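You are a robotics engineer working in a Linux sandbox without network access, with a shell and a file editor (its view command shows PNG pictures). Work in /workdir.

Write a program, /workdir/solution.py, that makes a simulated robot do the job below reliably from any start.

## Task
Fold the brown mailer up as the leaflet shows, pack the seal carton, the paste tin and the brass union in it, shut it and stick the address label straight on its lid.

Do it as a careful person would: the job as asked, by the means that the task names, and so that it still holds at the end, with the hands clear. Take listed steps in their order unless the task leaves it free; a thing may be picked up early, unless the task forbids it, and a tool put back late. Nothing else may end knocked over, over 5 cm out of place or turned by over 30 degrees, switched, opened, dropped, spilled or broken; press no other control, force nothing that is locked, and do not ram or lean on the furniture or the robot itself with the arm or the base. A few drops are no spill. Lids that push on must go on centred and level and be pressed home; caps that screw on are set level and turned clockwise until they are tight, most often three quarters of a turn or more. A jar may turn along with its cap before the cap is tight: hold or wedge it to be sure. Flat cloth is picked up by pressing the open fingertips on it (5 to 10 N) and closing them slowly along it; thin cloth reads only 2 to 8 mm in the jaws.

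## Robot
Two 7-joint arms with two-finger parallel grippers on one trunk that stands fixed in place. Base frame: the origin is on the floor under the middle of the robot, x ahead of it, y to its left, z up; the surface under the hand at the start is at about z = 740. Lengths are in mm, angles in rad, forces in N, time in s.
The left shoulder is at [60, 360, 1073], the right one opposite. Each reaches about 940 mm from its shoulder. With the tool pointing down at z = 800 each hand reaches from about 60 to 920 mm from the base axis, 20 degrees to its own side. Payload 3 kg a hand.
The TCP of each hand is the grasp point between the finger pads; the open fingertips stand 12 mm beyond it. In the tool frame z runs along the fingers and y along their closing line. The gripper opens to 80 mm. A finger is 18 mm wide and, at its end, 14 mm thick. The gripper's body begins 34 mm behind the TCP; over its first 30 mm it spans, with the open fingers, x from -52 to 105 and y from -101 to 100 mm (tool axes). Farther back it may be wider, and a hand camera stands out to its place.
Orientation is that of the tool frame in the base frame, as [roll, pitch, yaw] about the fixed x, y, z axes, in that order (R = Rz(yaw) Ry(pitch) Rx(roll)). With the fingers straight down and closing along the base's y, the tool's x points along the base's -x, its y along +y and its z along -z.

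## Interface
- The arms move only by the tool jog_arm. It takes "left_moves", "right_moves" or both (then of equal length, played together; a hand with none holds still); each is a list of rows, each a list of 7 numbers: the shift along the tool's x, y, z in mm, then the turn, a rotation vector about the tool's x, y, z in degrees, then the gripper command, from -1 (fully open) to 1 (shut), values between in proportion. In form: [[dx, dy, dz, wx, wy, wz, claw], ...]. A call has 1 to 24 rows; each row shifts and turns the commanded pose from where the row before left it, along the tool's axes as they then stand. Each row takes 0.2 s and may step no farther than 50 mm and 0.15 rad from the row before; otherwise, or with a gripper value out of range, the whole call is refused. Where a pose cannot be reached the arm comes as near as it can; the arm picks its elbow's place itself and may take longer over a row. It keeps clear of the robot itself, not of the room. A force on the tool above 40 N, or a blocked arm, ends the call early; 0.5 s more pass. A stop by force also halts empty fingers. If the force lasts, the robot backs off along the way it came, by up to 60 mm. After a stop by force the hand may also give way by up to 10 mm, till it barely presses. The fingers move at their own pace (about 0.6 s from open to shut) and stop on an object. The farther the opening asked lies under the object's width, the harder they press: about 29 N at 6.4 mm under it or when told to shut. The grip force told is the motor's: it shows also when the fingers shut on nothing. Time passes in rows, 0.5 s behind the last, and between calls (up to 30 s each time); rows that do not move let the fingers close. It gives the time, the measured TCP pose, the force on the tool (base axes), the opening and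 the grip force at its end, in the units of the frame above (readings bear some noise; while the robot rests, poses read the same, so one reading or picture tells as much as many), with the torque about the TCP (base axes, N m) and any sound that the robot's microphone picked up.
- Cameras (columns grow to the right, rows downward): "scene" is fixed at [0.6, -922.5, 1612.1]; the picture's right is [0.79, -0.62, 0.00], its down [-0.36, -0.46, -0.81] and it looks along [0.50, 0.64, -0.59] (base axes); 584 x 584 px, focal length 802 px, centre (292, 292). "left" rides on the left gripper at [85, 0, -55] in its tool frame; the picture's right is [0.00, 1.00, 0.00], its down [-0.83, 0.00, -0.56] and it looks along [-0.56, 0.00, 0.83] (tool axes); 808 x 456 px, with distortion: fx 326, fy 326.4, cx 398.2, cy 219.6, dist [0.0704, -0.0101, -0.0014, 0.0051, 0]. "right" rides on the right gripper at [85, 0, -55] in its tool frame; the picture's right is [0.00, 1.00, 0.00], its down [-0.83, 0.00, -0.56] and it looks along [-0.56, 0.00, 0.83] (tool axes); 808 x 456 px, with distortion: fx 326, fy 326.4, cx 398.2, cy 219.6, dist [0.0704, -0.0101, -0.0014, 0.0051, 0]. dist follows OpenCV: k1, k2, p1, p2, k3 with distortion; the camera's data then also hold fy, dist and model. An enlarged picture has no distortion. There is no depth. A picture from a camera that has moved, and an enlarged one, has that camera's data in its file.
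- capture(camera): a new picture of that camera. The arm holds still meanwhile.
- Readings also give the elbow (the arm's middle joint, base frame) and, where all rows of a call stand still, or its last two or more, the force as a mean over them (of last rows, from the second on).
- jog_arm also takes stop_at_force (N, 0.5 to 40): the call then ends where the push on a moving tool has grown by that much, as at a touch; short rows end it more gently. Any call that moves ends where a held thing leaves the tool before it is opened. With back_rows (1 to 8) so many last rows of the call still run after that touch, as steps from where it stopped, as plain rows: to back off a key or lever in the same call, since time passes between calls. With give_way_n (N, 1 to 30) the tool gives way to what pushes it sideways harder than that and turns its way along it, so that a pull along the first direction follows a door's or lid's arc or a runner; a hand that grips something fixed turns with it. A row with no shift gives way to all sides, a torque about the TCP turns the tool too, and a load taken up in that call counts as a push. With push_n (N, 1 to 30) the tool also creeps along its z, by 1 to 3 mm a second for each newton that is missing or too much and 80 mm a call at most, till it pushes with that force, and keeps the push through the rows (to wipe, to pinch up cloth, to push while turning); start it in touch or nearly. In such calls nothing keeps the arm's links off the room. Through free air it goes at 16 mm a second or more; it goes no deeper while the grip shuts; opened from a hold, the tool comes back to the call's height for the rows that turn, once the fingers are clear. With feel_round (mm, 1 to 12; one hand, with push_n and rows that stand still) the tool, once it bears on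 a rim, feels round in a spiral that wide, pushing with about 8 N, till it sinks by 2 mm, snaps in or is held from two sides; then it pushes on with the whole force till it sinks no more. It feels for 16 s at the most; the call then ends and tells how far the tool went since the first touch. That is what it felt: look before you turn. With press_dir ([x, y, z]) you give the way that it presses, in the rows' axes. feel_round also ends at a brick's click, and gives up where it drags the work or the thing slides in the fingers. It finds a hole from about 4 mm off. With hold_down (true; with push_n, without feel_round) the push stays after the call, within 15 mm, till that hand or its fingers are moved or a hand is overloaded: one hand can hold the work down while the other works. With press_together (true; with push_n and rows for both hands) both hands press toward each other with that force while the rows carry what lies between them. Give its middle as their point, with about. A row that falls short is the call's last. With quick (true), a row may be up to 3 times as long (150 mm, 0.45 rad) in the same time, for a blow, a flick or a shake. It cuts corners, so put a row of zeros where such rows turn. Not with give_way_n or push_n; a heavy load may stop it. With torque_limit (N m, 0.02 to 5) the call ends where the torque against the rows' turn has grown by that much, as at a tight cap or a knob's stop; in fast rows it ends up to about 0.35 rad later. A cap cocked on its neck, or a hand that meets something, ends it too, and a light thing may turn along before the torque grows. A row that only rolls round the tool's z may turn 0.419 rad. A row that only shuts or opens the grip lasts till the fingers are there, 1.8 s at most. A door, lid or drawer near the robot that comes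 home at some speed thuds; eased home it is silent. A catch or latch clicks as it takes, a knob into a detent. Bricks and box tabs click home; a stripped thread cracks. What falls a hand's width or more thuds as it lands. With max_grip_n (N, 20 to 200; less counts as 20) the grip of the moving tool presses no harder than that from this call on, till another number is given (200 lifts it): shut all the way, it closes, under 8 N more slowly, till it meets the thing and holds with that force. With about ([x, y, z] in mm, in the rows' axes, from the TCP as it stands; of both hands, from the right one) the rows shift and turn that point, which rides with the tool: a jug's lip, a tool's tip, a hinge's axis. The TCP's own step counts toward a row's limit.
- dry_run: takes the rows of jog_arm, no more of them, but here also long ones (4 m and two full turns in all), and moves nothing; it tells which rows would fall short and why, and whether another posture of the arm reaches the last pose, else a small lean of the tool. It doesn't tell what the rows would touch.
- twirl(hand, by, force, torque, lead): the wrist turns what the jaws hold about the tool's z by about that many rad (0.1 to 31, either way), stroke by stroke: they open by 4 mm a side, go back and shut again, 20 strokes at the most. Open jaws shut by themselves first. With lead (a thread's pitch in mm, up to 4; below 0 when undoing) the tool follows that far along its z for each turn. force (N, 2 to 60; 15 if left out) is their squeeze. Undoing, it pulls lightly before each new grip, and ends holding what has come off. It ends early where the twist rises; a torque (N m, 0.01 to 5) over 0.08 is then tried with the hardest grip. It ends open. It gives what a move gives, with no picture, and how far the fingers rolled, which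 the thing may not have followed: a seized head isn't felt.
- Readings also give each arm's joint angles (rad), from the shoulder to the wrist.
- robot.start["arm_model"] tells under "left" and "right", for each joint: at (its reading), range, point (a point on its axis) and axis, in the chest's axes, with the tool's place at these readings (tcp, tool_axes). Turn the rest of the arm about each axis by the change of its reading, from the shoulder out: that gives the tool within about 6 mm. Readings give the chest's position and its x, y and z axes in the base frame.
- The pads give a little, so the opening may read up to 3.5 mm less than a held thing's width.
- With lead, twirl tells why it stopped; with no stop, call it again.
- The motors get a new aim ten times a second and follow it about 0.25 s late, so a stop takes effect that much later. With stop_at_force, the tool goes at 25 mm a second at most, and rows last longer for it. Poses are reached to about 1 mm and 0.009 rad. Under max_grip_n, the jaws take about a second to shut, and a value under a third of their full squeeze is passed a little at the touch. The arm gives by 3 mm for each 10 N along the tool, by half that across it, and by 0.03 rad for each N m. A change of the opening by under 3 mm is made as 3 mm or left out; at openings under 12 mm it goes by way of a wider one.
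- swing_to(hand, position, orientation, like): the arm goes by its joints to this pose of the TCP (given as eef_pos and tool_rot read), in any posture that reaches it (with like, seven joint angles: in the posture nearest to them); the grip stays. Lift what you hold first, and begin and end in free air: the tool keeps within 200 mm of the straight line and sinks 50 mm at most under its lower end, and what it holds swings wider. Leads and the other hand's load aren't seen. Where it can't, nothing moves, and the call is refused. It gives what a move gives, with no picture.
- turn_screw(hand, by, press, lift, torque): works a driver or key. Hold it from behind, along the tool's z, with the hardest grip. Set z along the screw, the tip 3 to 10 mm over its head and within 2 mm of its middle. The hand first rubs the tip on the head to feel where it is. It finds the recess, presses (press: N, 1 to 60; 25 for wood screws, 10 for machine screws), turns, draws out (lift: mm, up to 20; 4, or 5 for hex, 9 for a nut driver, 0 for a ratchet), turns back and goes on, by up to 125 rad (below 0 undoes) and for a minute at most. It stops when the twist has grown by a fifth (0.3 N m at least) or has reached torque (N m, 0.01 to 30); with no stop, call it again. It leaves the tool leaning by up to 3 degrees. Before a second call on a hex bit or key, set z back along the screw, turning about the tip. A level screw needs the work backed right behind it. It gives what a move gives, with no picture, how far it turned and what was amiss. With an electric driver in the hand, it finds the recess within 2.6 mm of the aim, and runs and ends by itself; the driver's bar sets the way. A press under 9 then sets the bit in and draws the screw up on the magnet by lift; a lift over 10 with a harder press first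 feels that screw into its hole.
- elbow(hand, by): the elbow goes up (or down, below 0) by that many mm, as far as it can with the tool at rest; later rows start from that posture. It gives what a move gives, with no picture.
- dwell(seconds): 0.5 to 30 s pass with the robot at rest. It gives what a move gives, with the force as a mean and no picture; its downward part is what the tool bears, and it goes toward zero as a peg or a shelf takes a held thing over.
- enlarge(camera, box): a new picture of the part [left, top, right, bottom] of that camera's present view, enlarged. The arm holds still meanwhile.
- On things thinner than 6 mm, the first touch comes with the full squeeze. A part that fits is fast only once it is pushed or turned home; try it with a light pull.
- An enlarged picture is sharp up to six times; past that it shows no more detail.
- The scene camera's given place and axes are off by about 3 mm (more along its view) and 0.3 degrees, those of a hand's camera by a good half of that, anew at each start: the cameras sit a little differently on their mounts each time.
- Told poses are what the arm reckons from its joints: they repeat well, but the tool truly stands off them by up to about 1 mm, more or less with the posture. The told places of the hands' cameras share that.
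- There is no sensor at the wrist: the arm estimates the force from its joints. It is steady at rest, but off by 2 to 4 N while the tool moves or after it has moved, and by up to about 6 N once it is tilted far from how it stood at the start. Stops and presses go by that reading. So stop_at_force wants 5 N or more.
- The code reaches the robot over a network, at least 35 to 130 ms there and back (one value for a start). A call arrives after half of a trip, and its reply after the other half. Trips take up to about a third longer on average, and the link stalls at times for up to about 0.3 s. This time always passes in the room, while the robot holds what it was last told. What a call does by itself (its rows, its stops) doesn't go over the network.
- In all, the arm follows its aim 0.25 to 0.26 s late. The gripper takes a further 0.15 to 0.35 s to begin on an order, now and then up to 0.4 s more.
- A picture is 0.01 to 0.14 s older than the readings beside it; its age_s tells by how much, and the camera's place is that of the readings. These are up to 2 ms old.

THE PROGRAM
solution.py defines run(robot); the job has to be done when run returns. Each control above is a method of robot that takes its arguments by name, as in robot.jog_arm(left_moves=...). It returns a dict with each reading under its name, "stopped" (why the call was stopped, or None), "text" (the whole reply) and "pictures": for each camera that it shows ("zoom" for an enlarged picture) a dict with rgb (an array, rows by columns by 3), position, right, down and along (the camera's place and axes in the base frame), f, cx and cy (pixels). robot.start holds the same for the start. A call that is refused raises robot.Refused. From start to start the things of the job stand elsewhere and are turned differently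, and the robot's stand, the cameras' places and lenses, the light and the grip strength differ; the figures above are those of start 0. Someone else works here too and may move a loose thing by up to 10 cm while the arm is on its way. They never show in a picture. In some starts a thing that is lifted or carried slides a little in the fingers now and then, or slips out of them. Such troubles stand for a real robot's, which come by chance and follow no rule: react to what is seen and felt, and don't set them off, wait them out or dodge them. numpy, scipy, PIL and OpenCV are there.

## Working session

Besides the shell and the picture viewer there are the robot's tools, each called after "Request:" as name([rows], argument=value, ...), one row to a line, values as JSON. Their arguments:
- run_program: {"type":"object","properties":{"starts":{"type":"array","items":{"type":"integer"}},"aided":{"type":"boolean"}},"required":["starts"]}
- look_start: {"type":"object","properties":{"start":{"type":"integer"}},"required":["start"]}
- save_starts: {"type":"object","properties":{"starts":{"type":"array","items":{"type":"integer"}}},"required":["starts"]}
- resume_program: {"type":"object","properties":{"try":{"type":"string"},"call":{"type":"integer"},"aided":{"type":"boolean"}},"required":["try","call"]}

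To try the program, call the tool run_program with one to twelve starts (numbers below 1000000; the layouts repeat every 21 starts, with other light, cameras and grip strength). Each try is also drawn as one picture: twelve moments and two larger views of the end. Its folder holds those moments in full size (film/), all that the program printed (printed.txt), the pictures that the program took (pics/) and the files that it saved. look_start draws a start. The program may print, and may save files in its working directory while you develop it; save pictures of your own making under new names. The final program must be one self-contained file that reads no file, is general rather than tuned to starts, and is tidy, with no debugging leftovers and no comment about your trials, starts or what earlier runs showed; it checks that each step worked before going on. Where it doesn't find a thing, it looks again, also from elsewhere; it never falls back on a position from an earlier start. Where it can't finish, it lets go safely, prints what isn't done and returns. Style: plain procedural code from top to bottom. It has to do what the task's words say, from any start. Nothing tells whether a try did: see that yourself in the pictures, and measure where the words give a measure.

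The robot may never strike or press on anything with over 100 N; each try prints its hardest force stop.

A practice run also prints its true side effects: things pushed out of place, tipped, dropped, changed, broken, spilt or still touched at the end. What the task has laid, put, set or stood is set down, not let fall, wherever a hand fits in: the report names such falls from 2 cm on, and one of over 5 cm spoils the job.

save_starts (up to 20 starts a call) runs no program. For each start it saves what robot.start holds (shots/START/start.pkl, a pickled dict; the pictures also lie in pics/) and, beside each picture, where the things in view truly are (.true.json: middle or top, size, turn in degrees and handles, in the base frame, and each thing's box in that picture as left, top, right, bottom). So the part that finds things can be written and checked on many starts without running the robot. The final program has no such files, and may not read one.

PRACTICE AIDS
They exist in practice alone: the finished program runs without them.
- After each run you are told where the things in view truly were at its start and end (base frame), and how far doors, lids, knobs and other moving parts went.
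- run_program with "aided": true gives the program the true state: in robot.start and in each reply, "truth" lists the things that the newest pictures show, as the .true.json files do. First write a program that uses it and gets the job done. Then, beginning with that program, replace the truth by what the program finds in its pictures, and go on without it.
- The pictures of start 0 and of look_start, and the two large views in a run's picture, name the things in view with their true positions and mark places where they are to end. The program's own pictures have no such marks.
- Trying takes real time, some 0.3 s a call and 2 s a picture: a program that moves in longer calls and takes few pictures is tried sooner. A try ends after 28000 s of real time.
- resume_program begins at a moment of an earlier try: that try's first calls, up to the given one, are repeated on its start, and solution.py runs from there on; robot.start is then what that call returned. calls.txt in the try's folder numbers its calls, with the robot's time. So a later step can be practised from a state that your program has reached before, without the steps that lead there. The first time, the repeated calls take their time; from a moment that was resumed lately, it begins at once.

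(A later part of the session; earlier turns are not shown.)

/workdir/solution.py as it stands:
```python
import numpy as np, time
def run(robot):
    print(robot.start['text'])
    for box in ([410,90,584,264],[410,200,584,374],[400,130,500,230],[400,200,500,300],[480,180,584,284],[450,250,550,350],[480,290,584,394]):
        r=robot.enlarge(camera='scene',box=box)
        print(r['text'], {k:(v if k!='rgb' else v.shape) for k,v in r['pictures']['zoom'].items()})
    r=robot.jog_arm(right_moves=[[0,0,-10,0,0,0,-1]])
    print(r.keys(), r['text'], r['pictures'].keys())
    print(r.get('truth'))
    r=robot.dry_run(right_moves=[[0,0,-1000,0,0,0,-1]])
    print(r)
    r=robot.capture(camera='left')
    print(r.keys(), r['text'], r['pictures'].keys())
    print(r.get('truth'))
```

Request:
run_program(starts=[9], aided=true)

```text
start 9: the program ran to its end; ended at 2 s after 10 calls; force stops 0; side effects: none; picture: runs/003_start9/film.png
truly, at the start (base frame, mm): brown mailer middle [595.0, 60.0, 741.0], turned 150.0 degrees; seal carton middle [759.0, 226.0, 748.0], turned 19.0 degrees; brown mailer inside top [593.0, 57.0, 743.0], turned 150.0 degrees; paste tin middle [865.0, 26.0, 748.0], turned 10.0 degrees; brass union middle [829.0, 189.0, 748.0], turned -86.0 degrees; address label middle [689.0, -318.0, 815.0], turned -56.0 degrees; brown mailer right front ear middle [537.0, 187.0, 741.0], turned to -0.0 degrees (shut 90.0, open 0.0); brown mailer tuck flap middle [477.0, -149.0, 741.0], turned to -0.0 degrees (shut 90.0, open 0.0); brown mailer front wall middle [636.0, 132.0, 741.0], turned to 0.0 degrees (shut 90.0, open 0.0); brown mailer lid middle [515.0, -82.0, 741.0], turned to -0.0 degrees (shut 90.0, open 0.0); brown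 mailer right outer wall middle [489.0, 120.0, 741.0], turned to 0.0 degrees (shut 90.0, open 0.0); brown mailer left lid wing middle [604.0, -133.0, 741.0], turned to 0.0 degrees (shut 90.0, open 0.0); brown mailer right wall top middle [461.0, 136.0, 741.0], turned to -0.0 degrees (shut 90.0, open 0.0); brown mailer right inner wall middle [433.0, 152.0, 741.0], turned to -0.0 degrees (shut 90.0, open 0.0); brown mailer right lid wing middle [425.0, -32.0, 741.0], turned to 0.0 degrees (shut 90.0, open 0.0); brown mailer back wall middle [555.0, -12.0, 741.0], turned to -0.0 degrees (shut 90.0, open 0.0)
truly, at the end (base frame, mm): brown mailer middle [595.0, 60.0, 741.0], turned 150.0 degrees; seal carton middle [759.0, 226.0, 748.0], turned 19.0 degrees; brown mailer inside top [593.0, 57.0, 743.0], turned 150.0 degrees; paste tin middle [865.0, 26.0, 748.0], turned 10.0 degrees; brass union middle [829.0, 189.0, 748.0], turned -86.0 degrees; address label middle [689.0, -318.0, 815.0], turned -56.0 degrees; brown mailer right front ear middle [537.0, 187.0, 741.0], turned to -0.0 degrees (shut 90.0, open 0.0); brown mailer front wall middle [636.0, 132.0, 741.0], turned to 0.0 degrees (shut 90.0, open 0.0); brown mailer tuck flap middle [477.0, -149.0, 741.0], turned to -0.0 degrees (shut 90.0, open 0.0); brown mailer right outer wall middle [489.0, 120.0, 741.0], turned to 0.0 degrees (shut 90.0, open 0.0); brown mailer lid middle [515.0, -82.0, 741.0], turned to -0.0 degrees (shut 90.0, open 0.0); brown mailer right wall top middle [461.0, 136.0, 741.0], turned to -0.0 degrees (shut 90.0, open 0.0); brown mailer right inner wall middle [433.0, 152.0, 741.0], turned to -0.0 degrees (shut 90.0, open 0.0); brown mailer left lid wing middle [604.0, -133.0, 741.0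], turned to 0.0 degrees (shut 90.0, open 0.0); brown mailer right lid wing middle [425.0, -32.0, 741.0], turned to 0.0 degrees (shut 90.0, open 0.0); brown mailer back wall middle [555.0, -12.0, 741.0], turned to -0.0 degrees (shut 90.0, open 0.0)
truly, parts that move: brown mailer right front ear turns from 90 (shut) to 0 (open) degrees: -0 at the start, -0 to -0 on the way, -0 at the end; brown mailer tuck flap turns from 90 (shut) to 0 (open) degrees: -0 at the start, -0 to -0 on the way, -0 at the end; brown mailer front wall turns from 90 (shut) to 0 (open) degrees: 0 at the start, 0 to 0 on the way, 0 at the end; brown mailer lid turns from 90 (shut) to 0 (open) degrees: -0 at the start, -0 to -0 on the way, -0 at the end; brown mailer right outer wall turns from 90 (shut) to 0 (open) degrees: 0 at the start, 0 to 0 on the way, 0 at the end; brown mailer left lid wing turns from 90 (shut) to 0 (open) degrees: 0 at the start, 0 to 0 on the way, 0 at the end; brown mailer right wall top turns from 90 (shut) to 0 (open) degrees: -0 at the start, -0 to -0 on the way, -0 at the end; brown mailer right inner wall turns from 90 (shut) to 0 (open) degrees: -0 at the start, -0 to -0 on the way, -0 at the end
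aw': 150.0}, {'name': 'paste tin', 'centre': [865.0, 26.0, 748.0], 'size': [49.0, 49.0, 17.0], 'yaw': 10.0, 'tilt': 0, 'foot_top_z': [740.0, 757.0]}, {'name': 'brass union', 'centre': [829.0, 189.0, 748.0], 'size': [46.0, 20.0, 17.0], 'yaw': -86.0, 'tilt': 0, 'foot_top_z': [740.0, 757.0]}, {'name': 'address label', 'centre': [689.0, -318.0, 815.0], 'size': [54.0, 74.0, 0.0], 'yaw': -56.0, 'tilt': 0, 'foot_top_z': [815.0, 816.0]}, {'name': 'brown mailer right front ear', 'centre': [537.0, 187.0, 741.0], 'handles': [[519.0, 192.0, 741.0]], 'moves': 'turns', 'axis': [0.49, 0.87, 0.0], 'pivot': [558.0, 177.0, 741.0], 'now': -0.0, 'shut_open': [90.0, 0.0]}, {'name': 'brown mailer front wall', 'centre': [636.0, 132.0, 741.0], 'moves': 'turns', 'axis': [0.87, -0.49, 0.0], 'pivot': [622.0, 107.0, 741.0], 'now': 0.0, 'shut_open': [90.0, 0.0]}, {'name': 'brown mailer tuck flap', 'centre': [477.0, -149.0, 741.0], 'handles': [[468.0, -165.0, 741.0]], 'moves': 'turns', 'axis': [-0.87, 0.49, 0.0], 'pivot': [489.0, -127.0, 741.0], 'now': -0.0, 'shut_open': [90.0, 0.0]}, {'name': 'brown mailer right outer wall', 'centre': [489.0, 120.0, 741.0], 'moves': 'turns', 'axis': [0.49, 0.87, 0.0], 'pivot': [514.0, 106.0, 741.0], 'now': 0.0, 'shut_open': [90.0, 0.0]}, {'name': 'brown mailer lid', 'centre': [515.0, -82.0, 741.0], 'moves': 'turns', 'axis': [-0.87, 0.49, 0.0], 'pivot': [540.0, -37.0, 741.0], 'now': -0.0, 'shut_open': [90.0, 0.0]}, {'name': 'brown mailer right wall top', 'centre': [461.0, 136.0, 741.0], 'moves': 'turns', 'axis': [0.49, 0.87, 0.0], 'pivot': [464.0, 135.0, 741.0], 'now': -0.0, 'shut_open': [90.0, 0.0]}, {'name': 'brown mailer right inner wall', 'centre': [433.0, 152.0, 741.0], 'handles': [[415.0, 162.0, 741.0]], 'moves': 'turns', 'axis': [0.49, 0.87, 0.0], 'pivot': [458.0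, 138.0, 741.0], 'now': -0.0, 'shut_open': [90.0, 0.0]}, {'name': 'brown mailer left lid wing', 'centre': [604.0, -133.0, 741.0], 'handles': [[616.0, -153.0, 741.0]], 'moves': 'turns', 'axis': [-0.49, -0.87, 0.0], 'pivot': [587.0, -121.0, 741.0], 'now': 0.0, 'shut_open': [90.0, 0.0]}, {'name': 'brown mailer right lid wing', 'centre': [425.0, -32.0, 741.0], 'handles': [[402.0, -31.0, 741.0]], 'moves': 'turns', 'axis': [0.49, 0.87, 0.0], 'pivot': [444.0, -40.0, 741.0], 'now': 0.0, 'shut_open': [90.0, 0.0]}, {'name': 'brown mailer back wall', 'centre': [555.0, -12.0, 741.0], 'moves': 'turns', 'axis': [-0.87, 0.49, 0.0], 'pivot': [569.0, 14.0, 741.0], 'now': -0.0, 'shut_open': [90.0, 0.0]}]
```

```bash
cd /workdir; ls -R runs/003_start9; cat runs/003_start9/calls.txt; cut -c1-900 runs/003_start9/printed.txt | grep -v "^left_\|^right_\|^chest" | head -60
```

```text
runs/003_start9:
calls.txt
film
film.png
pics
printed.txt
solution.py

runs/003_start9/film:
00_0s.png
01_0s.png
02_0s.png
03_0s.png
04_0s.png
05_0s.png
06_2s.png
07_2s.png
08_2s.png
09_2s.png
10_2s.png
11_2s.png

runs/003_start9/pics:
000_left.json
000_left.png
000_right.json
000_right.png
000_scene.json
000_scene.png
001_zoom.json
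001_zoom.png
002_zoom.json
002_zoom.png
003_zoom.json
003_zoom.png
004_zoom.json
004_zoom.png
005_zoom.json
005_zoom.png
006_zoom.json
006_zoom.png
007_zoom.json
007_zoom.png
010_left.json
010_left.png
1 0.1 s enlarge
2 0.2 s enlarge
3 0.2 s enlarge
4 0.3 s enlarge
5 0.4 s enlarge
6 0.5 s enlarge
7 0.6 s enlarge
8 1.3 s jog_arm
9 1.4 s dry_run
10 1.5 s capture
time: 0.0
3.36 times; it has an f, cx and cy of its own {'position': array([ 666.2, -653.9, 1530. ]), 'right': array([ 0.9999, -0.015 ,  0.    ]), 'down': array([-0.0112, -0.7433, -0.6688]), 'along': array([ 0.01  ,  0.6688, -0.7434]), 'f': 1898.6, 'cx': -396.0, 'cy': 678.0, 'age_s': 0.04, 'rgb': (584, 584, 3)}
3.36 times; it has an f, cx and cy of its own {'position': array([ 666.2, -653.9, 1530. ]), 'right': array([ 0.9999, -0.015 ,  0.    ]), 'down': array([-0.0112, -0.7433, -0.6688]), 'along': array([ 0.01  ,  0.6688, -0.7434]), 'f': 1898.6, 'cx': -396.0, 'cy': 308.8, 'age_s': 0.019, 'rgb': (584, 584, 3)}
5.84 times; it has an f, cx and cy of its own {'position': array([ 666.2, -653.9, 1530. ]), 'right': array([ 0.9999, -0.015 ,  0.    ]), 'down': array([-0.0112, -0.7433, -0.6688]), 'along': array([ 0.01  ,  0.6688, -0.7434]), 'f': 3303.6, 'cx': -630.7, 'cy': 946.1, 'age_s': 0.033, 'rgb': (584, 584, 3)}
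5.84 times; it has an f, cx and cy of its own {'position': array([ 666.2, -653.9, 1530. ]), 'right': array([ 0.9999, -0.015 ,  0.    ]), 'down': array([-0.0112, -0.7433, -0.6688]), 'along': array([ 0.01  ,  0.6688, -0.7434]), 'f': 3303.6, 'cx': -630.7, 'cy': 537.3, 'age_s': 0.036, 'rgb': (584, 584, 3)}
5.62 times; it has an f, cx and cy of its own {'position': array([ 666.2, -653.9, 1530. ]), 'right': array([ 0.9999, -0.015 ,  0.    ]), 'down': array([-0.0112, -0.7433, -0.6688]), 'along': array([ 0.01  ,  0.6688, -0.7434]), 'f': 3176.5, 'cx': -1055.7, 'cy': 628.9, 'age_s': 0.026, 'rgb': (584, 584, 3)}
5.84 times; it has an f, cx and cy of its own {'position': array([ 666.2, -653.9, 1530. ]), 'right': array([ 0.9999, -0.015 ,  0.    ]), 'down': array([-0.0112, -0.7433, -0.6688]), 'along': array([ 0.01  ,  0.6688, -0.7434]), 'f': 3303.6, 'cx': -922.7, 'cy': 245.3, 'age_s': 0.029, 'rgb': (584, 584, 3)}
5.62 times; it has an f, cx and cy of its own {'position': array([ 666.2, -653.9, 1530. ]), 'right': array([ 0.9999, -0.015 ,  0.    ]), 'down': array([-0.0112, -0.7433, -0.6688]), 'along': array([ 0.01  ,  0.6688, -0.7434]), 'f': 3176.5, 'cx': -1055.7, 'cy': 11.2, 'age_s': 0.042, 'rgb': (584, 584, 3)}
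dict_keys(['stopped', 'text', 'time', 'left_eef_pos', 'left_tool_rot', 'left_wrist_force', 'left_ft_torque', 'left_opening', 'left_grasp_force', 'left_joint angles', 'left_elbow', 'right_eef_pos', 'right_tool_rot', 'right_wrist_force', 'right_ft_torque', 'right_opening', 'right_grasp_force', 'right_joint angles', 'right_elbow', "right joints allow a turn about the tool's z of", 'chest position', 'chest axes', 'truth', 'pictures']) time: 1.3
right joints allow a turn about the tool's z of: [1.745, -4.014]
[{'name': 'brown mailer', 'centre': [595.0, 60.0, 741.0], 'size': [186.0, 107.0, 3.0], 'yaw': 150.0, 'tilt': 0, 'foot_top_z': [740.0, 743.0]}, {'name': 'seal carton', 'centre': [759.0, 226.0, 748.0], 'size': [60.0, 40.0, 17.0], 'yaw': 19.0, 'tilt': 0, 'foot_top_z': [740.0, 757.0]}, {'name': 'brown mailer inside', 'top': [593.0, 57.0, 743.0], 'size': [142.0, 80.0], 'yaw': 150.0}, {'name': 'paste tin', 'centre': [865.0, 26.0, 748.0], 'size': [49.0, 49.0, 17.0], 'yaw': 10.0, 'tilt': 0, 'foot_top_z': [740.0, 757.0]}, {'name': 'brass union', 'centre': [829.0, 189.0, 748.0], 'size': [46.0, 20.0, 17.0], 'yaw': -86.0, 'tilt': 0, 'foot_top_z': [740.0, 757.0]}, {'name': 'address label', 'centre': [689.0, -318.0, 815.0], 'size': [54.0, 74.0, 0.0], 'yaw': -56.0, 'tilt': 0, 'foot_top_z': [815.0, 816.0]}, {'name': 'brown mailer right front ear', 'centre': [537.0, 187.0, 741.0], 'handles': [[519.0, 192
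{'stopped': None, 'text': 'right hand would fall short: row 1 (row 1: the arm is stretched; short by 575.0 mm and 0.0 rad; no clear posture reaches the last pose from here)', 'right hand would fall short': 'row 1 (row 1: the arm is stretched; short by 575.0 mm and 0.0 rad; no clear posture reaches the last pose from here)', 'truth': [{'name': 'brown mailer', 'centre': [595.0, 60.0, 741.0], 'size': [186.0, 107.0, 3.0], 'yaw': 150.0, 'tilt': 0, 'foot_top_z': [740.0, 743.0]}, {'name': 'seal carton', 'centre': [759.0, 226.0, 748.0], 'size': [60.0, 40.0, 17.0], 'yaw': 19.0, 'tilt': 0, 'foot_top_z': [740.0, 757.0]}, {'name': 'brown mailer inside', 'top': [593.0, 57.0, 743.0], 'size': [142.0, 80.0], 'yaw': 150.0}, {'name': 'paste tin', 'centre': [865.0, 26.0, 748.0], 'size': [49.0, 49.0, 17.0], 'yaw': 10.0, 'tilt': 0, 'foot_top_z': [740.0, 757.0]}, {'name': 'brass union', 'centre': [829.0, 189.
dict_keys(['stopped', 'text', 'taken', 'truth', 'pictures']) taken dict_keys(['left'])
[{'name': 'brown mailer', 'centre': [595.0, 60.0, 741.0], 'size': [186.0, 107.0, 3.0], 'yaw': 150.0, 'tilt': 0, 'foot_top_z': [740.0, 743.0]}, {'name': 'seal carton', 'centre': [759.0, 226.0, 748.0], 'size': [60.0, 40.0, 17.0], 'yaw': 19.0, 'tilt': 0, 'foot_top_z': [740.0, 757.0]}, {'name': 'brown mailer inside', 'top': [593.0, 57.0, 743.0], 'size': [142.0, 80.0], 'yaw': 150.0}, {'name': 'paste tin', 'centre': [865.0, 26.0, 748.0], 'size': [49.0, 49.0, 17.0], 'yaw': 10.0, 'tilt': 0, 'foot_top_z': [740.0, 757.0]}, {'name': 'brass union', 'centre': [829.0, 189.0, 748.0], 'size': [46.0, 20.0, 17.0], 'yaw': -86.0, 'tilt': 0, 'foot_top_z': [740.0, 757.0]}, {'name': 'address label', 'centre': [689.0, -318.0, 815.0], 'size': [54.0, 74.0, 0.0], 'yaw': -56.0, 'tilt': 0, 'foot_top_z': [815.0, 816.0]}, {'name': 'brown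 mailer right front ear', 'centre': [537.0, 187.0, 741.0], 'handles': [[519.0, 192
```

```bash
cd /workdir; python3 -c "
import cv2,numpy as np
ims=[cv2.imread(f'runs/003_start9/pics/00{s}_zoom.png') for s in range(2,8)]
cv2.imwrite('tmp/a.png',np.vstack([np.hstack(ims[:3]),np.hstack(ims[3:])]))
"
```

```text
(no output)
```

View /workdir/tmp/a.png

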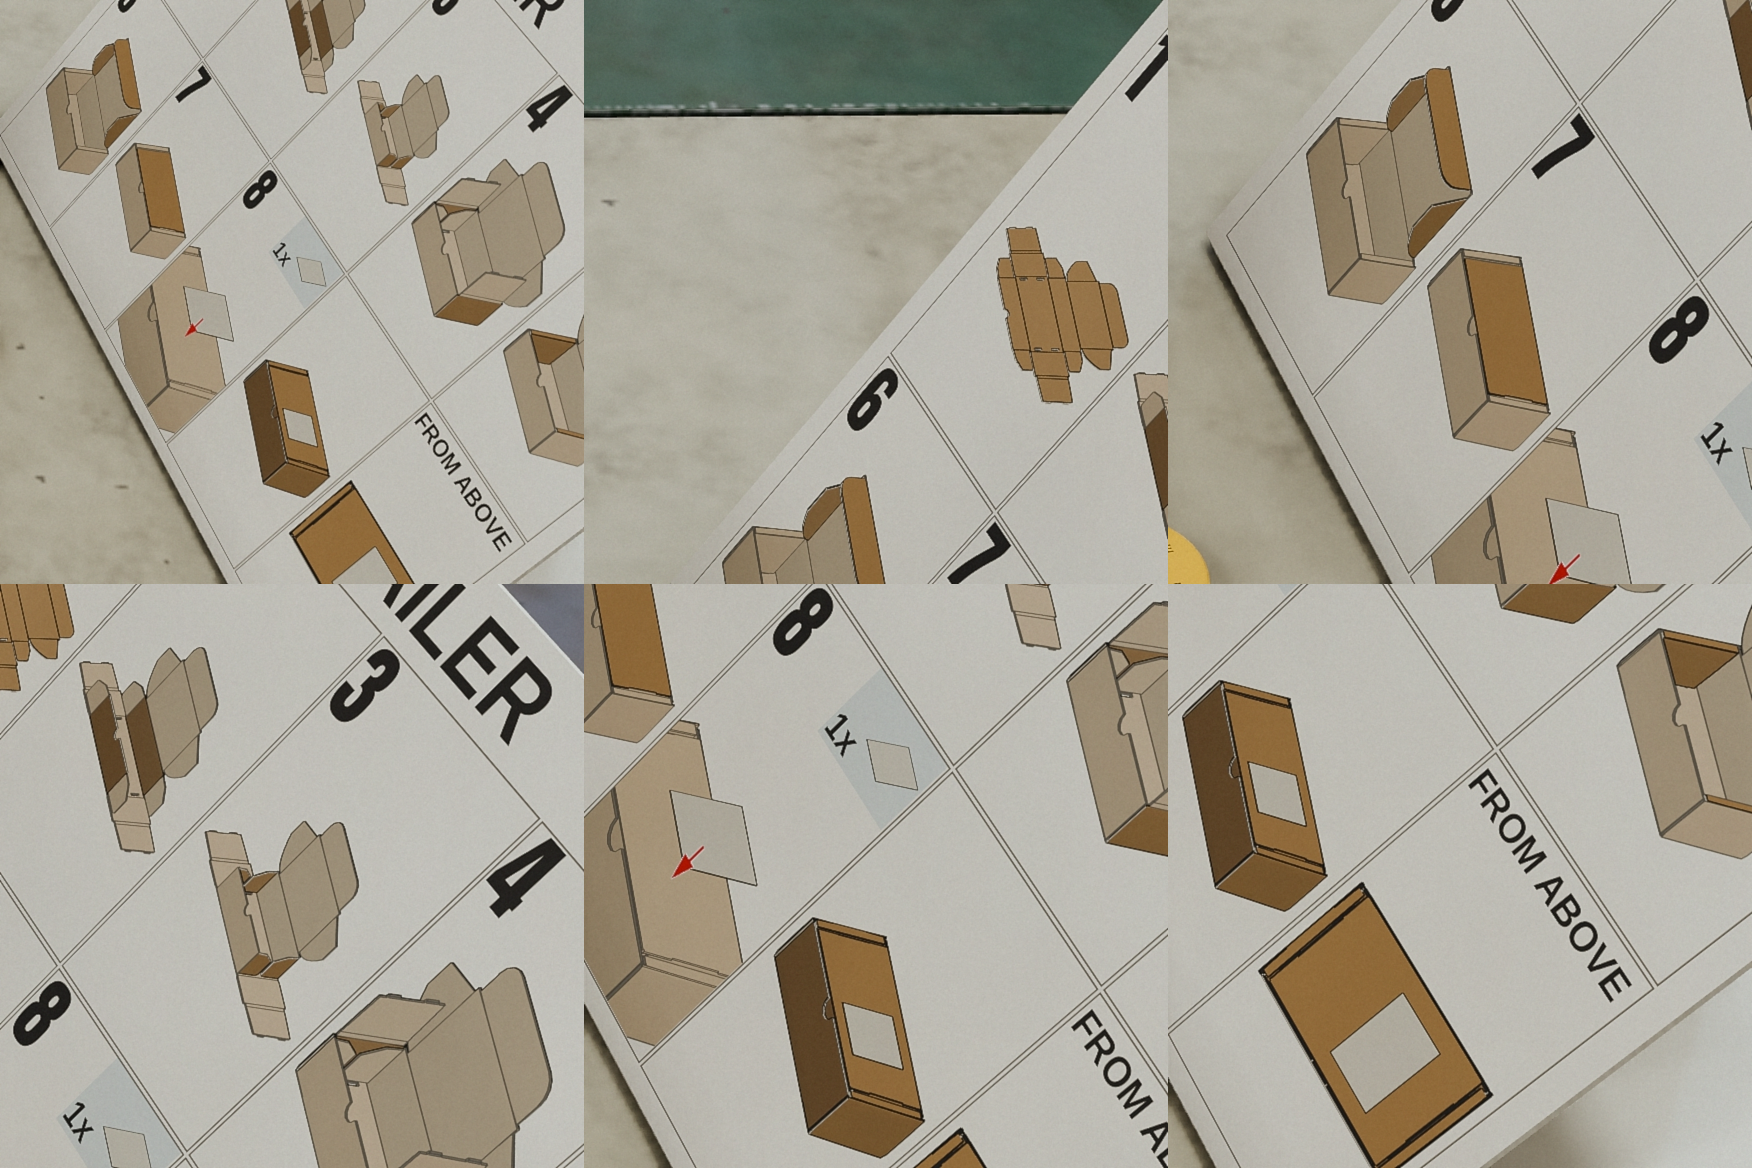

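```bash
cd /workdir; cat > tmp/geo.py <<'EOF'
import json,numpy as np,pickle,cv2
from collections import defaultdict
D=defaultdict(list)
def load(s):
    T={}
    for c in ['scene','left','right']:
        for t in json.load(open(f'shots/{s}/pics/000_{c}.true.json'))['things']: T.setdefault(t['name'],t)
    return T
if __name__=='__main__':
  for s in range(21):
    T=load(s)
    m=T['brown mailer']; c=np.array(m['centre']); a=np.radians(m['yaw'])
    R=np.array([[np.cos(a),np.sin(a),0],[-np.sin(a),np.cos(a),0],[0,0,1]])
    for n,t in T.items():
        if 'pivot' in t:
            h=R@(np.array(t['handles'][0])-c) if 'handles' in t else np.zeros(3)
            D[n].append(np.r_[R@(np.array(t['centre'])-c),R@(np.array(t['pivot'])-c),R@np.array(t['axis']),h])
    f=T.get('label feeder'); l=T['address label']
    if f:
        a=np.radians(f['yaw']);R=np.array([[np.cos(a),np.sin(a),0],[-np.sin(a),np.cos(a),0],[0,0,1]])
        print(s,'label in feeder',R@(np.array(l['centre'])-f['centre']))
  np.set_printoptions(precision=1,suppress=True,linewidth=200)
  for n in sorted(D): print(f'{n:36s}',len(D[n]),np.mean(D[n],0), np.std(D[n],0).max().round(1))
EOF
python3 tmp/geo.py
```

```text
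0 label in feeder [ -0.12573254 -45.54101658  38.        ]
2 label in feeder [  0.09752652 -46.06506799  38.        ]
5 label in feeder [-2.66390763e-03 -4.56179788e+01  3.80000000e+01]
7 label in feeder [ -0.36835839 -45.87880025  38.        ]
8 label in feeder [ -0.14222016 -46.48633964  38.        ]
13 label in feeder [-2.43853740e-02 -4.61735791e+01  3.80000000e+01]
15 label in feeder [  0.64598453 -45.6462781   38.        ]
16 label in feeder [ -0.27442469 -46.09690544  38.        ]
18 label in feeder [-2.86895827e-02 -4.53541528e+01  3.80000000e+01]
20 label in feeder [  0.46104542 -46.23621348  38.        ]
brown mailer back wall               11 [ 0.  82.5  0.   0.  53.5  0.   1.  -0.   0.   0.   0.   0. ] 0.8
brown mailer front wall              10 [  0.  -82.3   0.    0.2 -53.4   0.   -1.   -0.    0.    0.    0.    0. ] 0.6
brown mailer left back ear           12 [-113.4   81.1    0.   -90.    83.2    0.    -0.     1.     0.  -131.5   77.2    0. ] 0.6
brown mailer left front ear          14 [-113.3  -81.2    0.   -89.7  -83.4    0.    -0.     1.     0.  -131.2  -77.2    0. ] 0.8
brown mailer left inner wall         15 [-186.6   -0.3    0.  -158.1   -0.4    0.    -0.     1.     0.  -207.4   -0.2    0. ] 0.9
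brown mailer left lid wing           10 [-102.9  164.1    0.   -81.8  161.8    0.    -0.     1.     0.  -123.   175.     0. ] 0.9
brown mailer left outer wall         14 [-122.6    0.1    0.   -93.3    0.     0.    -0.     1.     0.     0.     0.     0. ] 0.6
brown mailer left wall top           14 [-154.8   -0.1    0.  -151.2   -0.2    0.    -0.     1.     0.     0.     0.     0. ] 0.8
brown mailer lid                     7 [  0.3 163.3   0.    0.4 111.9   0.    1.   -0.    0.    0.    0.    0. ] 0.9
brown mailer right back ear          13 [113.6  81.1   0.   89.8  83.2   0.   -0.   -1.    0.  131.5  77.2   0. ] 0.8
brown mailer right front ear         12 [113.5 -81.1   0.   90.  -83.2   0.    0.   -1.    0.  131.4 -77.1   0. ] 0.9
brown mailer right inner wall        17 [186.5   0.2   0.  158.    0.2   0.    0.   -1.    0.  207.2   0.2   0. ] 1.1
brown mailer right lid wing          10 [103.3 163.9   0.   82.2 161.9   0.   -0.   -1.    0.  123.3 174.7   0. ] 1.0
brown mailer right outer wall        16 [122.6  -0.1   0.   93.4   0.2   0.    0.   -1.    0.    0.    0.    0. ] 0.7
brown mailer right wall top          17 [154.9   0.3   0.  151.2   0.3   0.    0.   -1.    0.    0.    0.    0. ] 0.9
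brown mailer tuck flap               8 [  0.3 240.6   0.    0.4 215.2   0.    1.   -0.    0.    0.3 258.4   0. ] 1.4
```

```bash
cd /workdir; mkdir -p dev; cat > dev/lib0.py <<'EOF'
import numpy as np, time, cv2, pickle
from scipy.spatial.transform import Rotation as Rot
np.set_printoptions(precision=1, suppress=True, linewidth=200)
class S: pass
S.grip={'left':-1.0,'right':-1.0}
def init(robot):
    S.robot=robot; S.last=dict(robot.start); S.truth={}
    upd(robot.start)
    for h in ('left','right'):
        S.grip[h]=float(np.clip(1-S.last[h+'_opening']/40,-1,1)) if S.last[h+'_grasp_force']<5 else 1.0
def upd(r):
    for k,v in r.items():
        if k not in('pictures','truth'): S.last[k]=v
    for t in r.get('truth',[]) or []: S.truth[t['name']]=t
    return r
def pose(h):
    return np.array(S.last[h+'_eef_pos'],float), Rot.from_euler('xyz',S.last[h+'_tool_rot']).as_matrix()
def Rz(d): return Rot.from_euler('z',d,degrees=True).as_matrix()
def Rax(a,d): return Rot.from_rotvec(np.radians(d)*np.array(a,float)/np.linalg.norm(a)).as_matrix()
DOWN=np.diag([-1.,1,-1])
def claw(mm): return float(np.clip(1-mm/40,-1,1))
def seg(a,b,mm,rad):
    return max(1,int(np.ceil(max(np.linalg.norm(b[0]-a[0])/mm,Rot.from_matrix(a[1].T@b[1]).magnitude()/rad)-1e-6)))
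def rows(a,b,n,g):
    out=[];w=Rot.from_matrix(a[1].T@b[1]).as_rotvec()/n;R=a[1];d=(b[0]-a[0])/n
    for i in range(n):
        out.append([*map(float,R.T@d),*map(float,np.degrees(w)),float(g)]);R=R@Rot.from_rotvec(w).as_matrix()
    return out
def go(left=None,right=None,mm=45,rad=0.14,tag=None,**kw):
    W={h:w for h,w in(('left',left),('right',right)) if w is not None}
    W={h:([w] if isinstance(w,tuple) else w) for h,w in W.items()}
    cur={h:pose(h) for h in W};RW={h:[] for h in W}
    for i in range(max(len(w) for w in W.values())):
        nx={}
        for h,w in W.items():
            t=w[min(i,len(w)-1)]
            nx[h]=(cur[h][0] if t[0] is None else np.array(t[0],float),cur[h][1] if t[1] is None else t[1])
            if len(t)>2: S.grip[h]=claw(t[2])
        n=max(seg(cur[h],nx[h],mm,rad) for h in W)
        for h in W: RW[h]+=rows(cur[h],nx[h],n,S.grip[h]);cur[h]=nx[h]
    n=len(next(iter(RW.values())))
    for i in range(0,n,24):
        r=upd(S.robot.jog_arm(**{h+'_moves':RW[h][i:i+24] for h in W},**kw))
        if r['stopped']: break
    if tag is not None or r['stopped']:
        print(tag,'t=%.1f'%r['time'],'stop:',r['stopped'],*[f"{h} p={pose(h)[0]} e={pose(h)[0]-cur[h][0]} F={np.array(r[h+'_wrist_force'])} o={r[h+'_opening']}" for h in W], extra(r))
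    return r
def extra(r):
    known=('time','left_','right_','chest','left joints','right joints')
    return [l for l in r['text'].split('\n') if not l.startswith(known)]
def cap(c): return upd(S.robot.capture(camera=c))['pictures'][c]
def zoom(c,box): return upd(S.robot.enlarge(camera=c,box=[int(b) for b in box]))['pictures']['zoom']
def proj(P,X):
    X=np.atleast_2d(X)-P['position'];z=X@P['along'];x=X@P['right']/z;y=X@P['down']/z
    if 'dist' in P:
        k1,k2,p1,p2,k3=P['dist'];r2=x*x+y*y;f=1+r2*(k1+r2*(k2+r2*k3))
        x,y=x*f+2*p1*x*y+p2*(r2+2*x*x),y*f+p1*(r2+2*y*y)+2*p2*x*y
    return np.c_[P['f']*x+P['cx'],P.get('fy',P['f'])*y+P['cy']]
def zat(X,half=200):
    P=S.robot.start['pictures'].get('scene') or S.scene
    u=proj(P,X)[0];s=half*P['f']/np.dot(np.array(X)-P['position'],P['along'])
    u=np.clip(u,s,584-s)
    return zoom('scene',[u[0]-s,u[1]-s,u[0]+s,u[1]+s])
def mframe():
    m=S.truth['brown mailer'];return np.array([*m['centre'][:2],740.]),Rz(m['yaw'])
def angles():
    return {n[13:]:t['now'] for n,t in sorted(S.truth.items()) if 'now' in t}
EOF
cat > dev/e1.py <<'EOF'
def run(robot):
    init(robot)
    c,M=mframe()
    # drift test
    for i in range(3):
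        r=upd(robot.jog_arm(left_moves=[[0,0,0,0,0,0,-1]]));print(pose('left')[0],r['left_tool_rot'])
    go(left=((600,380,1050),DOWN),tag='l')
    for p in [(-100,0),(100,0),(0,150)]:
        q=c+M@[p[0],p[1],0]
        R=Rax([0,1,0],20)@DOWN
        go(right=(q+[-20,0,170],R),tag='r');cap('right')
    # look at the left hand
    go(right=((560,-200,1000),DOWN),tag='r')
    go(left=((620,200,950),DOWN),tag='l')
    R=Rz(90)@Rax([0,1,0],-56)@DOWN
    go(right=((620,-40,950),R),tag='r');cap('right');zoom('right',[300,100,500,300])
    go(left=((620,200,950),Rz(-90)@DOWN),tag='l');cap('right');zoom('right',[300,100,500,300])
    go(left=((620,200,950),Rz(-90)@DOWN,0),tag='l');cap('right');zoom('right',[340,160,460,280])
    go(left=((620,200,950),Rz(-45)@DOWN,0),tag='l');cap('right')
    print(S.last['text'])
EOF
cat dev/lib0.py dev/e1.py > solution.py
```

```text
(no output)
```

Request:
run_program(starts=[3], aided=true)

```text
start 3: the program ran to its end; ended at 24 s after 23 calls; force stops 0; side effects: none; picture: runs/004_start3/film.png
truly, at the start (base frame, mm): brown mailer middle [544.0, 76.0, 741.0], turned -105.0 degrees; seal carton middle [654.0, 337.0, 748.0], turned -101.0 degrees; brown mailer inside top [548.0, 75.0, 743.0], turned -105.0 degrees; paste tin middle [854.0, 174.0, 748.0], turned -145.0 degrees; brass union middle [805.0, 246.0, 748.0], turned 155.0 degrees; address label middle [738.0, -307.0, 815.0], turned -84.0 degrees; brown mailer left inner wall middle [593.0, 256.0, 741.0], turned to 0.0 degrees (shut 90.0, open 0.0); brown mailer left wall top middle [585.0, 225.0, 741.0], turned to 0.0 degrees (shut 90.0, open 0.0); brown mailer left front ear middle [496.0, 207.0, 741.0], turned to -0.0 degrees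 (shut 90.0, open 0.0); brown mailer left outer wall middle [576.0, 194.0, 741.0], turned to -0.0 degrees (shut 90.0, open 0.0); brown mailer right inner wall middle [494.0, -104.0, 741.0], turned to 0.0 degrees (shut 90.0, open 0.0); brown mailer right wall top middle [503.0, -73.0, 741.0], turned to 0.0 degrees (shut 90.0, open 0.0); brown mailer right outer wall middle [511.0, -42.0, 741.0], turned to -0.0 degrees (shut 90.0, open 0.0); brown mailer left back ear middle [652.0, 164.0, 741.0], turned to 0.0 degrees (shut 90.0, open 0.0); brown mailer right back ear middle [592.0, -55.0, 741.0], turned to 0.0 degrees (shut 90.0, open 0.0); brown mailer right front ear middle [435.0, -12.0, 741.0], turned to -0.0 degrees (shut 90.0, open 0.0)
truly, at the end (base frame, mm): brown mailer middle [544.0, 76.0, 741.0], turned -105.0 degrees; seal carton middle [654.0, 337.0, 748.0], turned -101.0 degrees; brown mailer inside top [548.0, 75.0, 743.0], turned -105.0 degrees; paste tin middle [854.0, 174.0, 748.0], turned -145.0 degrees; brass union middle [805.0, 246.0, 748.0], turned 155.0 degrees; address label middle [738.0, -307.0, 815.0], turned -84.0 degrees; brown mailer right back ear middle [592.0, -55.0, 741.0], turned to 0.0 degrees (shut 90.0, open 0.0); brown mailer left wall top middle [585.0, 225.0, 741.0], turned to 0.0 degrees (shut 90.0, open 0.0); brown mailer left outer wall middle [576.0, 194.0, 741.0], turned to -0.0 degrees (shut 90.0, open 0.0); brown mailer left back ear middle [652.0, 164.0, 741.0], turned to 0.0 degrees (shut 90.0, open 0.0); brown mailer right lid wing middle [674.0, -67.0, 741.0], turned to 0.0 degrees (shut 90.0, open 0.0); brown mailer left inner wall middle [593.0, 256.0, 741.0], turned to 0.0 degrees (shut 90.0, open 0.0);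 brown mailer back wall middle [624.0, 54.0, 741.0], turned to -0.0 degrees (shut 90.0, open 0.0); brown mailer lid middle [701.0, 33.0, 741.0], turned to -0.0 degrees (shut 90.0, open 0.0); brown mailer right outer wall middle [511.0, -42.0, 741.0], turned to -0.0 degrees (shut 90.0, open 0.0); brown mailer right wall top middle [503.0, -73.0, 741.0], turned to 0.0 degrees (shut 90.0, open 0.0)
truly, parts that move: brown mailer left inner wall turns from 90 (shut) to 0 (open) degrees: 0 at the start, 0 to 0 on the way, 0 at the end; brown mailer left wall top turns from 90 (shut) to 0 (open) degrees: 0 at the start, 0 to 0 on the way, 0 at the end; brown mailer left front ear turns from 90 (shut) to 0 (open) degrees: -0 at the start, -0 to -0 on the way, -0 at the end; brown mailer left outer wall turns from 90 (shut) to 0 (open) degrees: -0 at the start, -0 to -0 on the way, -0 at the end; brown mailer right inner wall turns from 90 (shut) to 0 (open) degrees: 0 at the start, 0 to 0 on the way, 0 at the end; brown mailer right wall top turns from 90 (shut) to 0 (open) degrees: 0 at the start, 0 to 0 on the way, 0 at the end; brown mailer right outer wall turns from 90 (shut) to 0 (open) degrees: -0 at the start, -0 to -0 on the way, -0 at the end; brown mailer left back ear turns from 90 (shut) to 0 (open) degrees: 0 at the start, 0 to 0 on the way, 0 at the end
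[553.  327.3 989. ] [3.142, -0.002, 3.14]
[553.  327.3 989. ] [3.142, -0.002, 3.14]
[553.  327.3 989. ] [3.142, -0.002, 3.14]
l t=4.1 stop: None left p=[ 599.7  380.5 1049. ] e=[-0.3  0.5 -1. ] F=[-0.5 -1.  -0.8] o=80.0 []
r t=6.3 stop: None right p=[549.4 172.4 910.3] e=[-0.5 -0.2  0.3] F=[ 0.  -4.1  0.9] o=80.0 []
r t=8.1 stop: None right p=[499.  -20.4 908.6] e=[ 0.9  0.2 -1.4] F=[-0.5 -0.4  0.4] o=80.0 []
r t=9.7 stop: None right p=[668.8  37.7 910.3] e=[-0.1  0.5  0.3] F=[-0.4 -2.3  1.6] o=80.0 []
r t=12.0 stop: None right p=[ 560.7 -201.6  999.1] e=[ 0.7 -1.6 -0.9] F=[-0.9 -2.2  0.6] o=80.0 []
l t=13.6 stop: None left p=[620.  199.  949.4] e=[ 0.  -1.  -0.6] F=[-0.5  0.6  0.5] o=80.0 []
r t=16.8 stop: None right p=[620.7 -40.8 951.6] e=[ 0.7 -0.8  1.6] F=[-0.3 -3.6  0.9] o=80.0 []
l t=20.1 stop: None left p=[620.2 199.1 950.1] e=[ 0.2 -0.9  0.1] F=[ 0.4 -1.7  1.4] o=80.0 []
l t=21.6 stop: None left p=[620.5 200.7 950. ] e=[0.5 0.7 0. ] F=[ 0.2 -1.6  0.3] o=0.0 []
l t=23.7 stop: None left p=[619.9 199.7 950.3] e=[-0.1 -0.3  0.3] F=[-0.1 -0.2  0.3] o=0.0 []
taken
```

```bash
cd /workdir; ls runs/004_start3/pics/*.png; cat > tmp/mont.py <<'EOF'
import sys,cv2,numpy as np,glob,os
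# usage: mont.py out cols width files...
out=sys.argv[1];cols=int(sys.argv[2]);w=int(sys.argv[3]);fs=sys.argv[4:]
ims=[]
for f in fs:
    i=cv2.imread(f);i=cv2.resize(i,(w,int(i.shape[0]*w/i.shape[1])),interpolation=cv2.INTER_AREA)
    cv2.putText(i,os.path.basename(f)[:-4],(3,14),0,0.5,(0,255,255),1);ims.append(i)
R=[]
for k in range(0,len(ims),cols):
    r=ims[k:k+cols];h=max(i.shape[0] for i in r)
    r=[np.vstack([i,np.zeros((h-i.shape[0],w,3),np.uint8)]) for i in r]+[np.zeros((h,w,3),np.uint8)]*(cols-len(r))
    R.append(np.hstack(r))
cv2.imwrite(out,np.vstack(R))
EOF
python3 tmp/mont.py tmp/a.png 2 808 $(ls runs/004_start3/pics/*.png | tail -7)
```

```text
runs/004_start3/pics/000_left.png
runs/004_start3/pics/000_right.png
runs/004_start3/pics/000_scene.png
runs/004_start3/pics/007_right.png
runs/004_start3/pics/009_right.png
runs/004_start3/pics/011_right.png
runs/004_start3/pics/016_right.png
runs/004_start3/pics/017_zoom.png
runs/004_start3/pics/020_right.png
runs/004_start3/pics/021_zoom.png
runs/004_start3/pics/023_right.png
runs/004_start3/pics/024_zoom.png
runs/004_start3/pics/027_right.png
```

View /workdir/tmp/a.png

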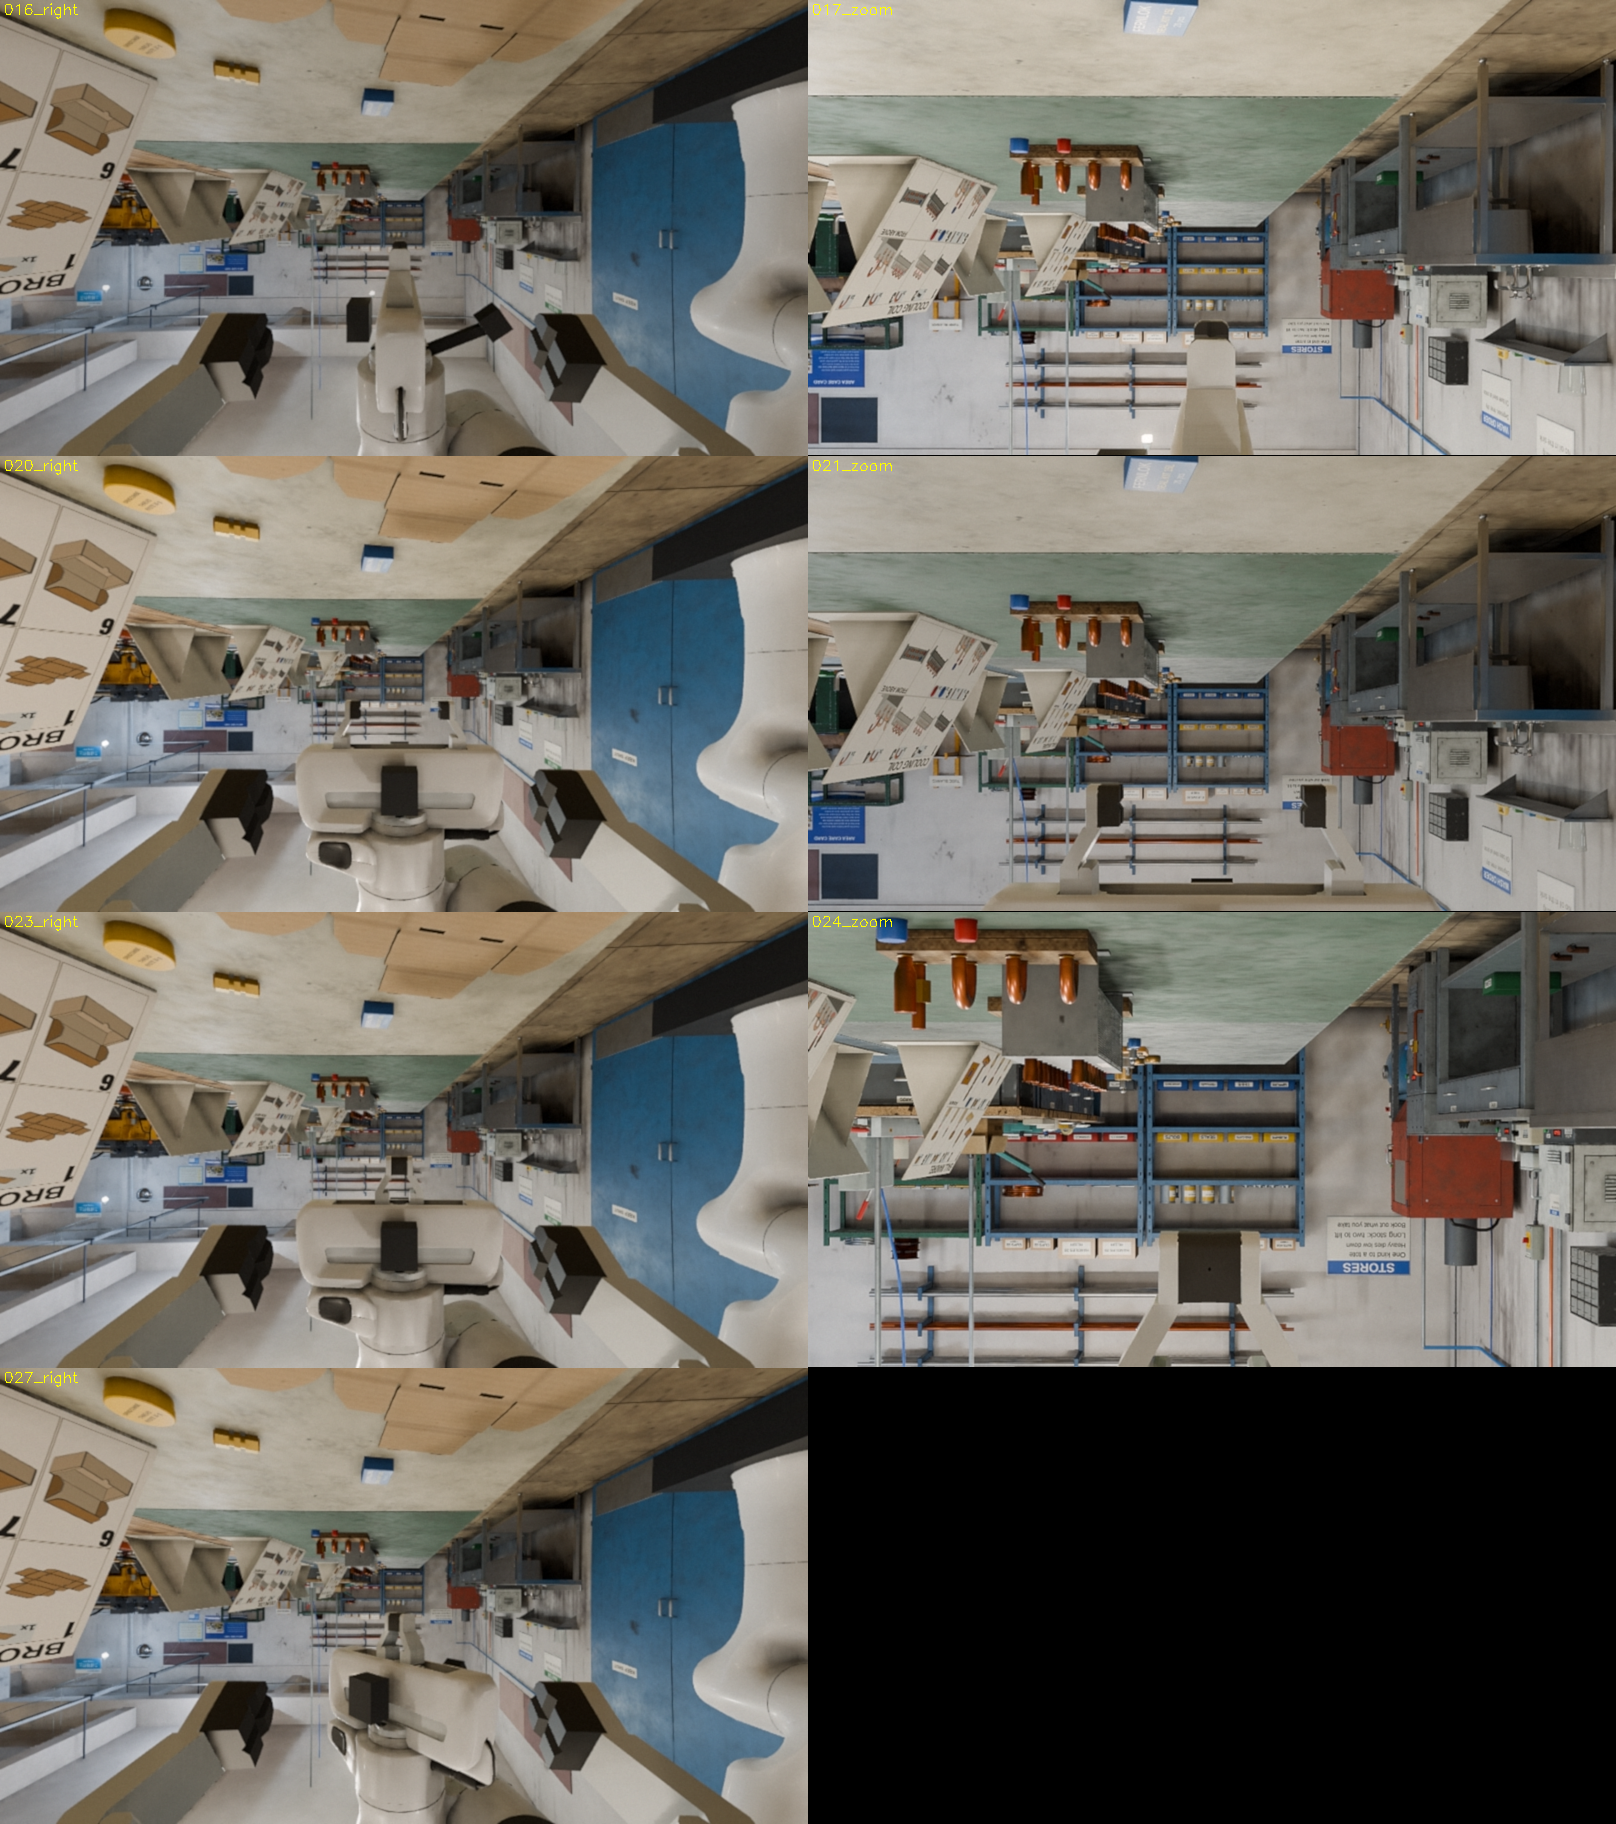

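```bash
cd /workdir; cat > tmp/rect.py <<'EOF'
import sys,json,cv2,numpy as np
sys.path.insert(0,'dev')
from lib0 import *
def loadp(f):
    P={k:(np.array(v) if isinstance(v,list) else v) for k,v in json.load(open(f[:-4]+'.json')).items()};P['rgb']=cv2.imread(f)[:,:,::-1];return P
def rect(P,c,M,box,s,z=743):
    xs=np.arange(box[0],box[2],1/s);ys=np.arange(box[3],box[1],-1/s)
    X,Y=np.meshgrid(xs,ys);W=np.c_[X.ravel(),Y.ravel(),0*X.ravel()]@M.T+[c[0],c[1],z]
    u=proj(P,W).astype(np.float32)-0.5
    return cv2.remap(np.ascontiguousarray(P['rgb']),u[:,0].reshape(X.shape),u[:,1].reshape(X.shape),cv2.INTER_CUBIC)
if __name__=='__main__':
    c=np.array([544,76,740.]);M=Rz(-105.4)
    out=[]
    for f,box in(('009',(0,-120,230,280)),('011',(0,-120,230,280))):
        P=loadp(f'runs/004_start3/pics/{f}_right.png')
        im=rect(P,c,M,box,3)[:,:,::-1].copy()
        for x in range(0,230,50):
            for y in range(-100,280,50):
                cv2.drawMarker(im,(int((x-box[0])*3),int((box[3]-y)*3)),(255,0,0),0,8)
        out.append(im)
    cv2.imwrite('tmp/a.png',np.hstack(out))
EOF
python3 tmp/rect.py
```

```text
(no output)
```

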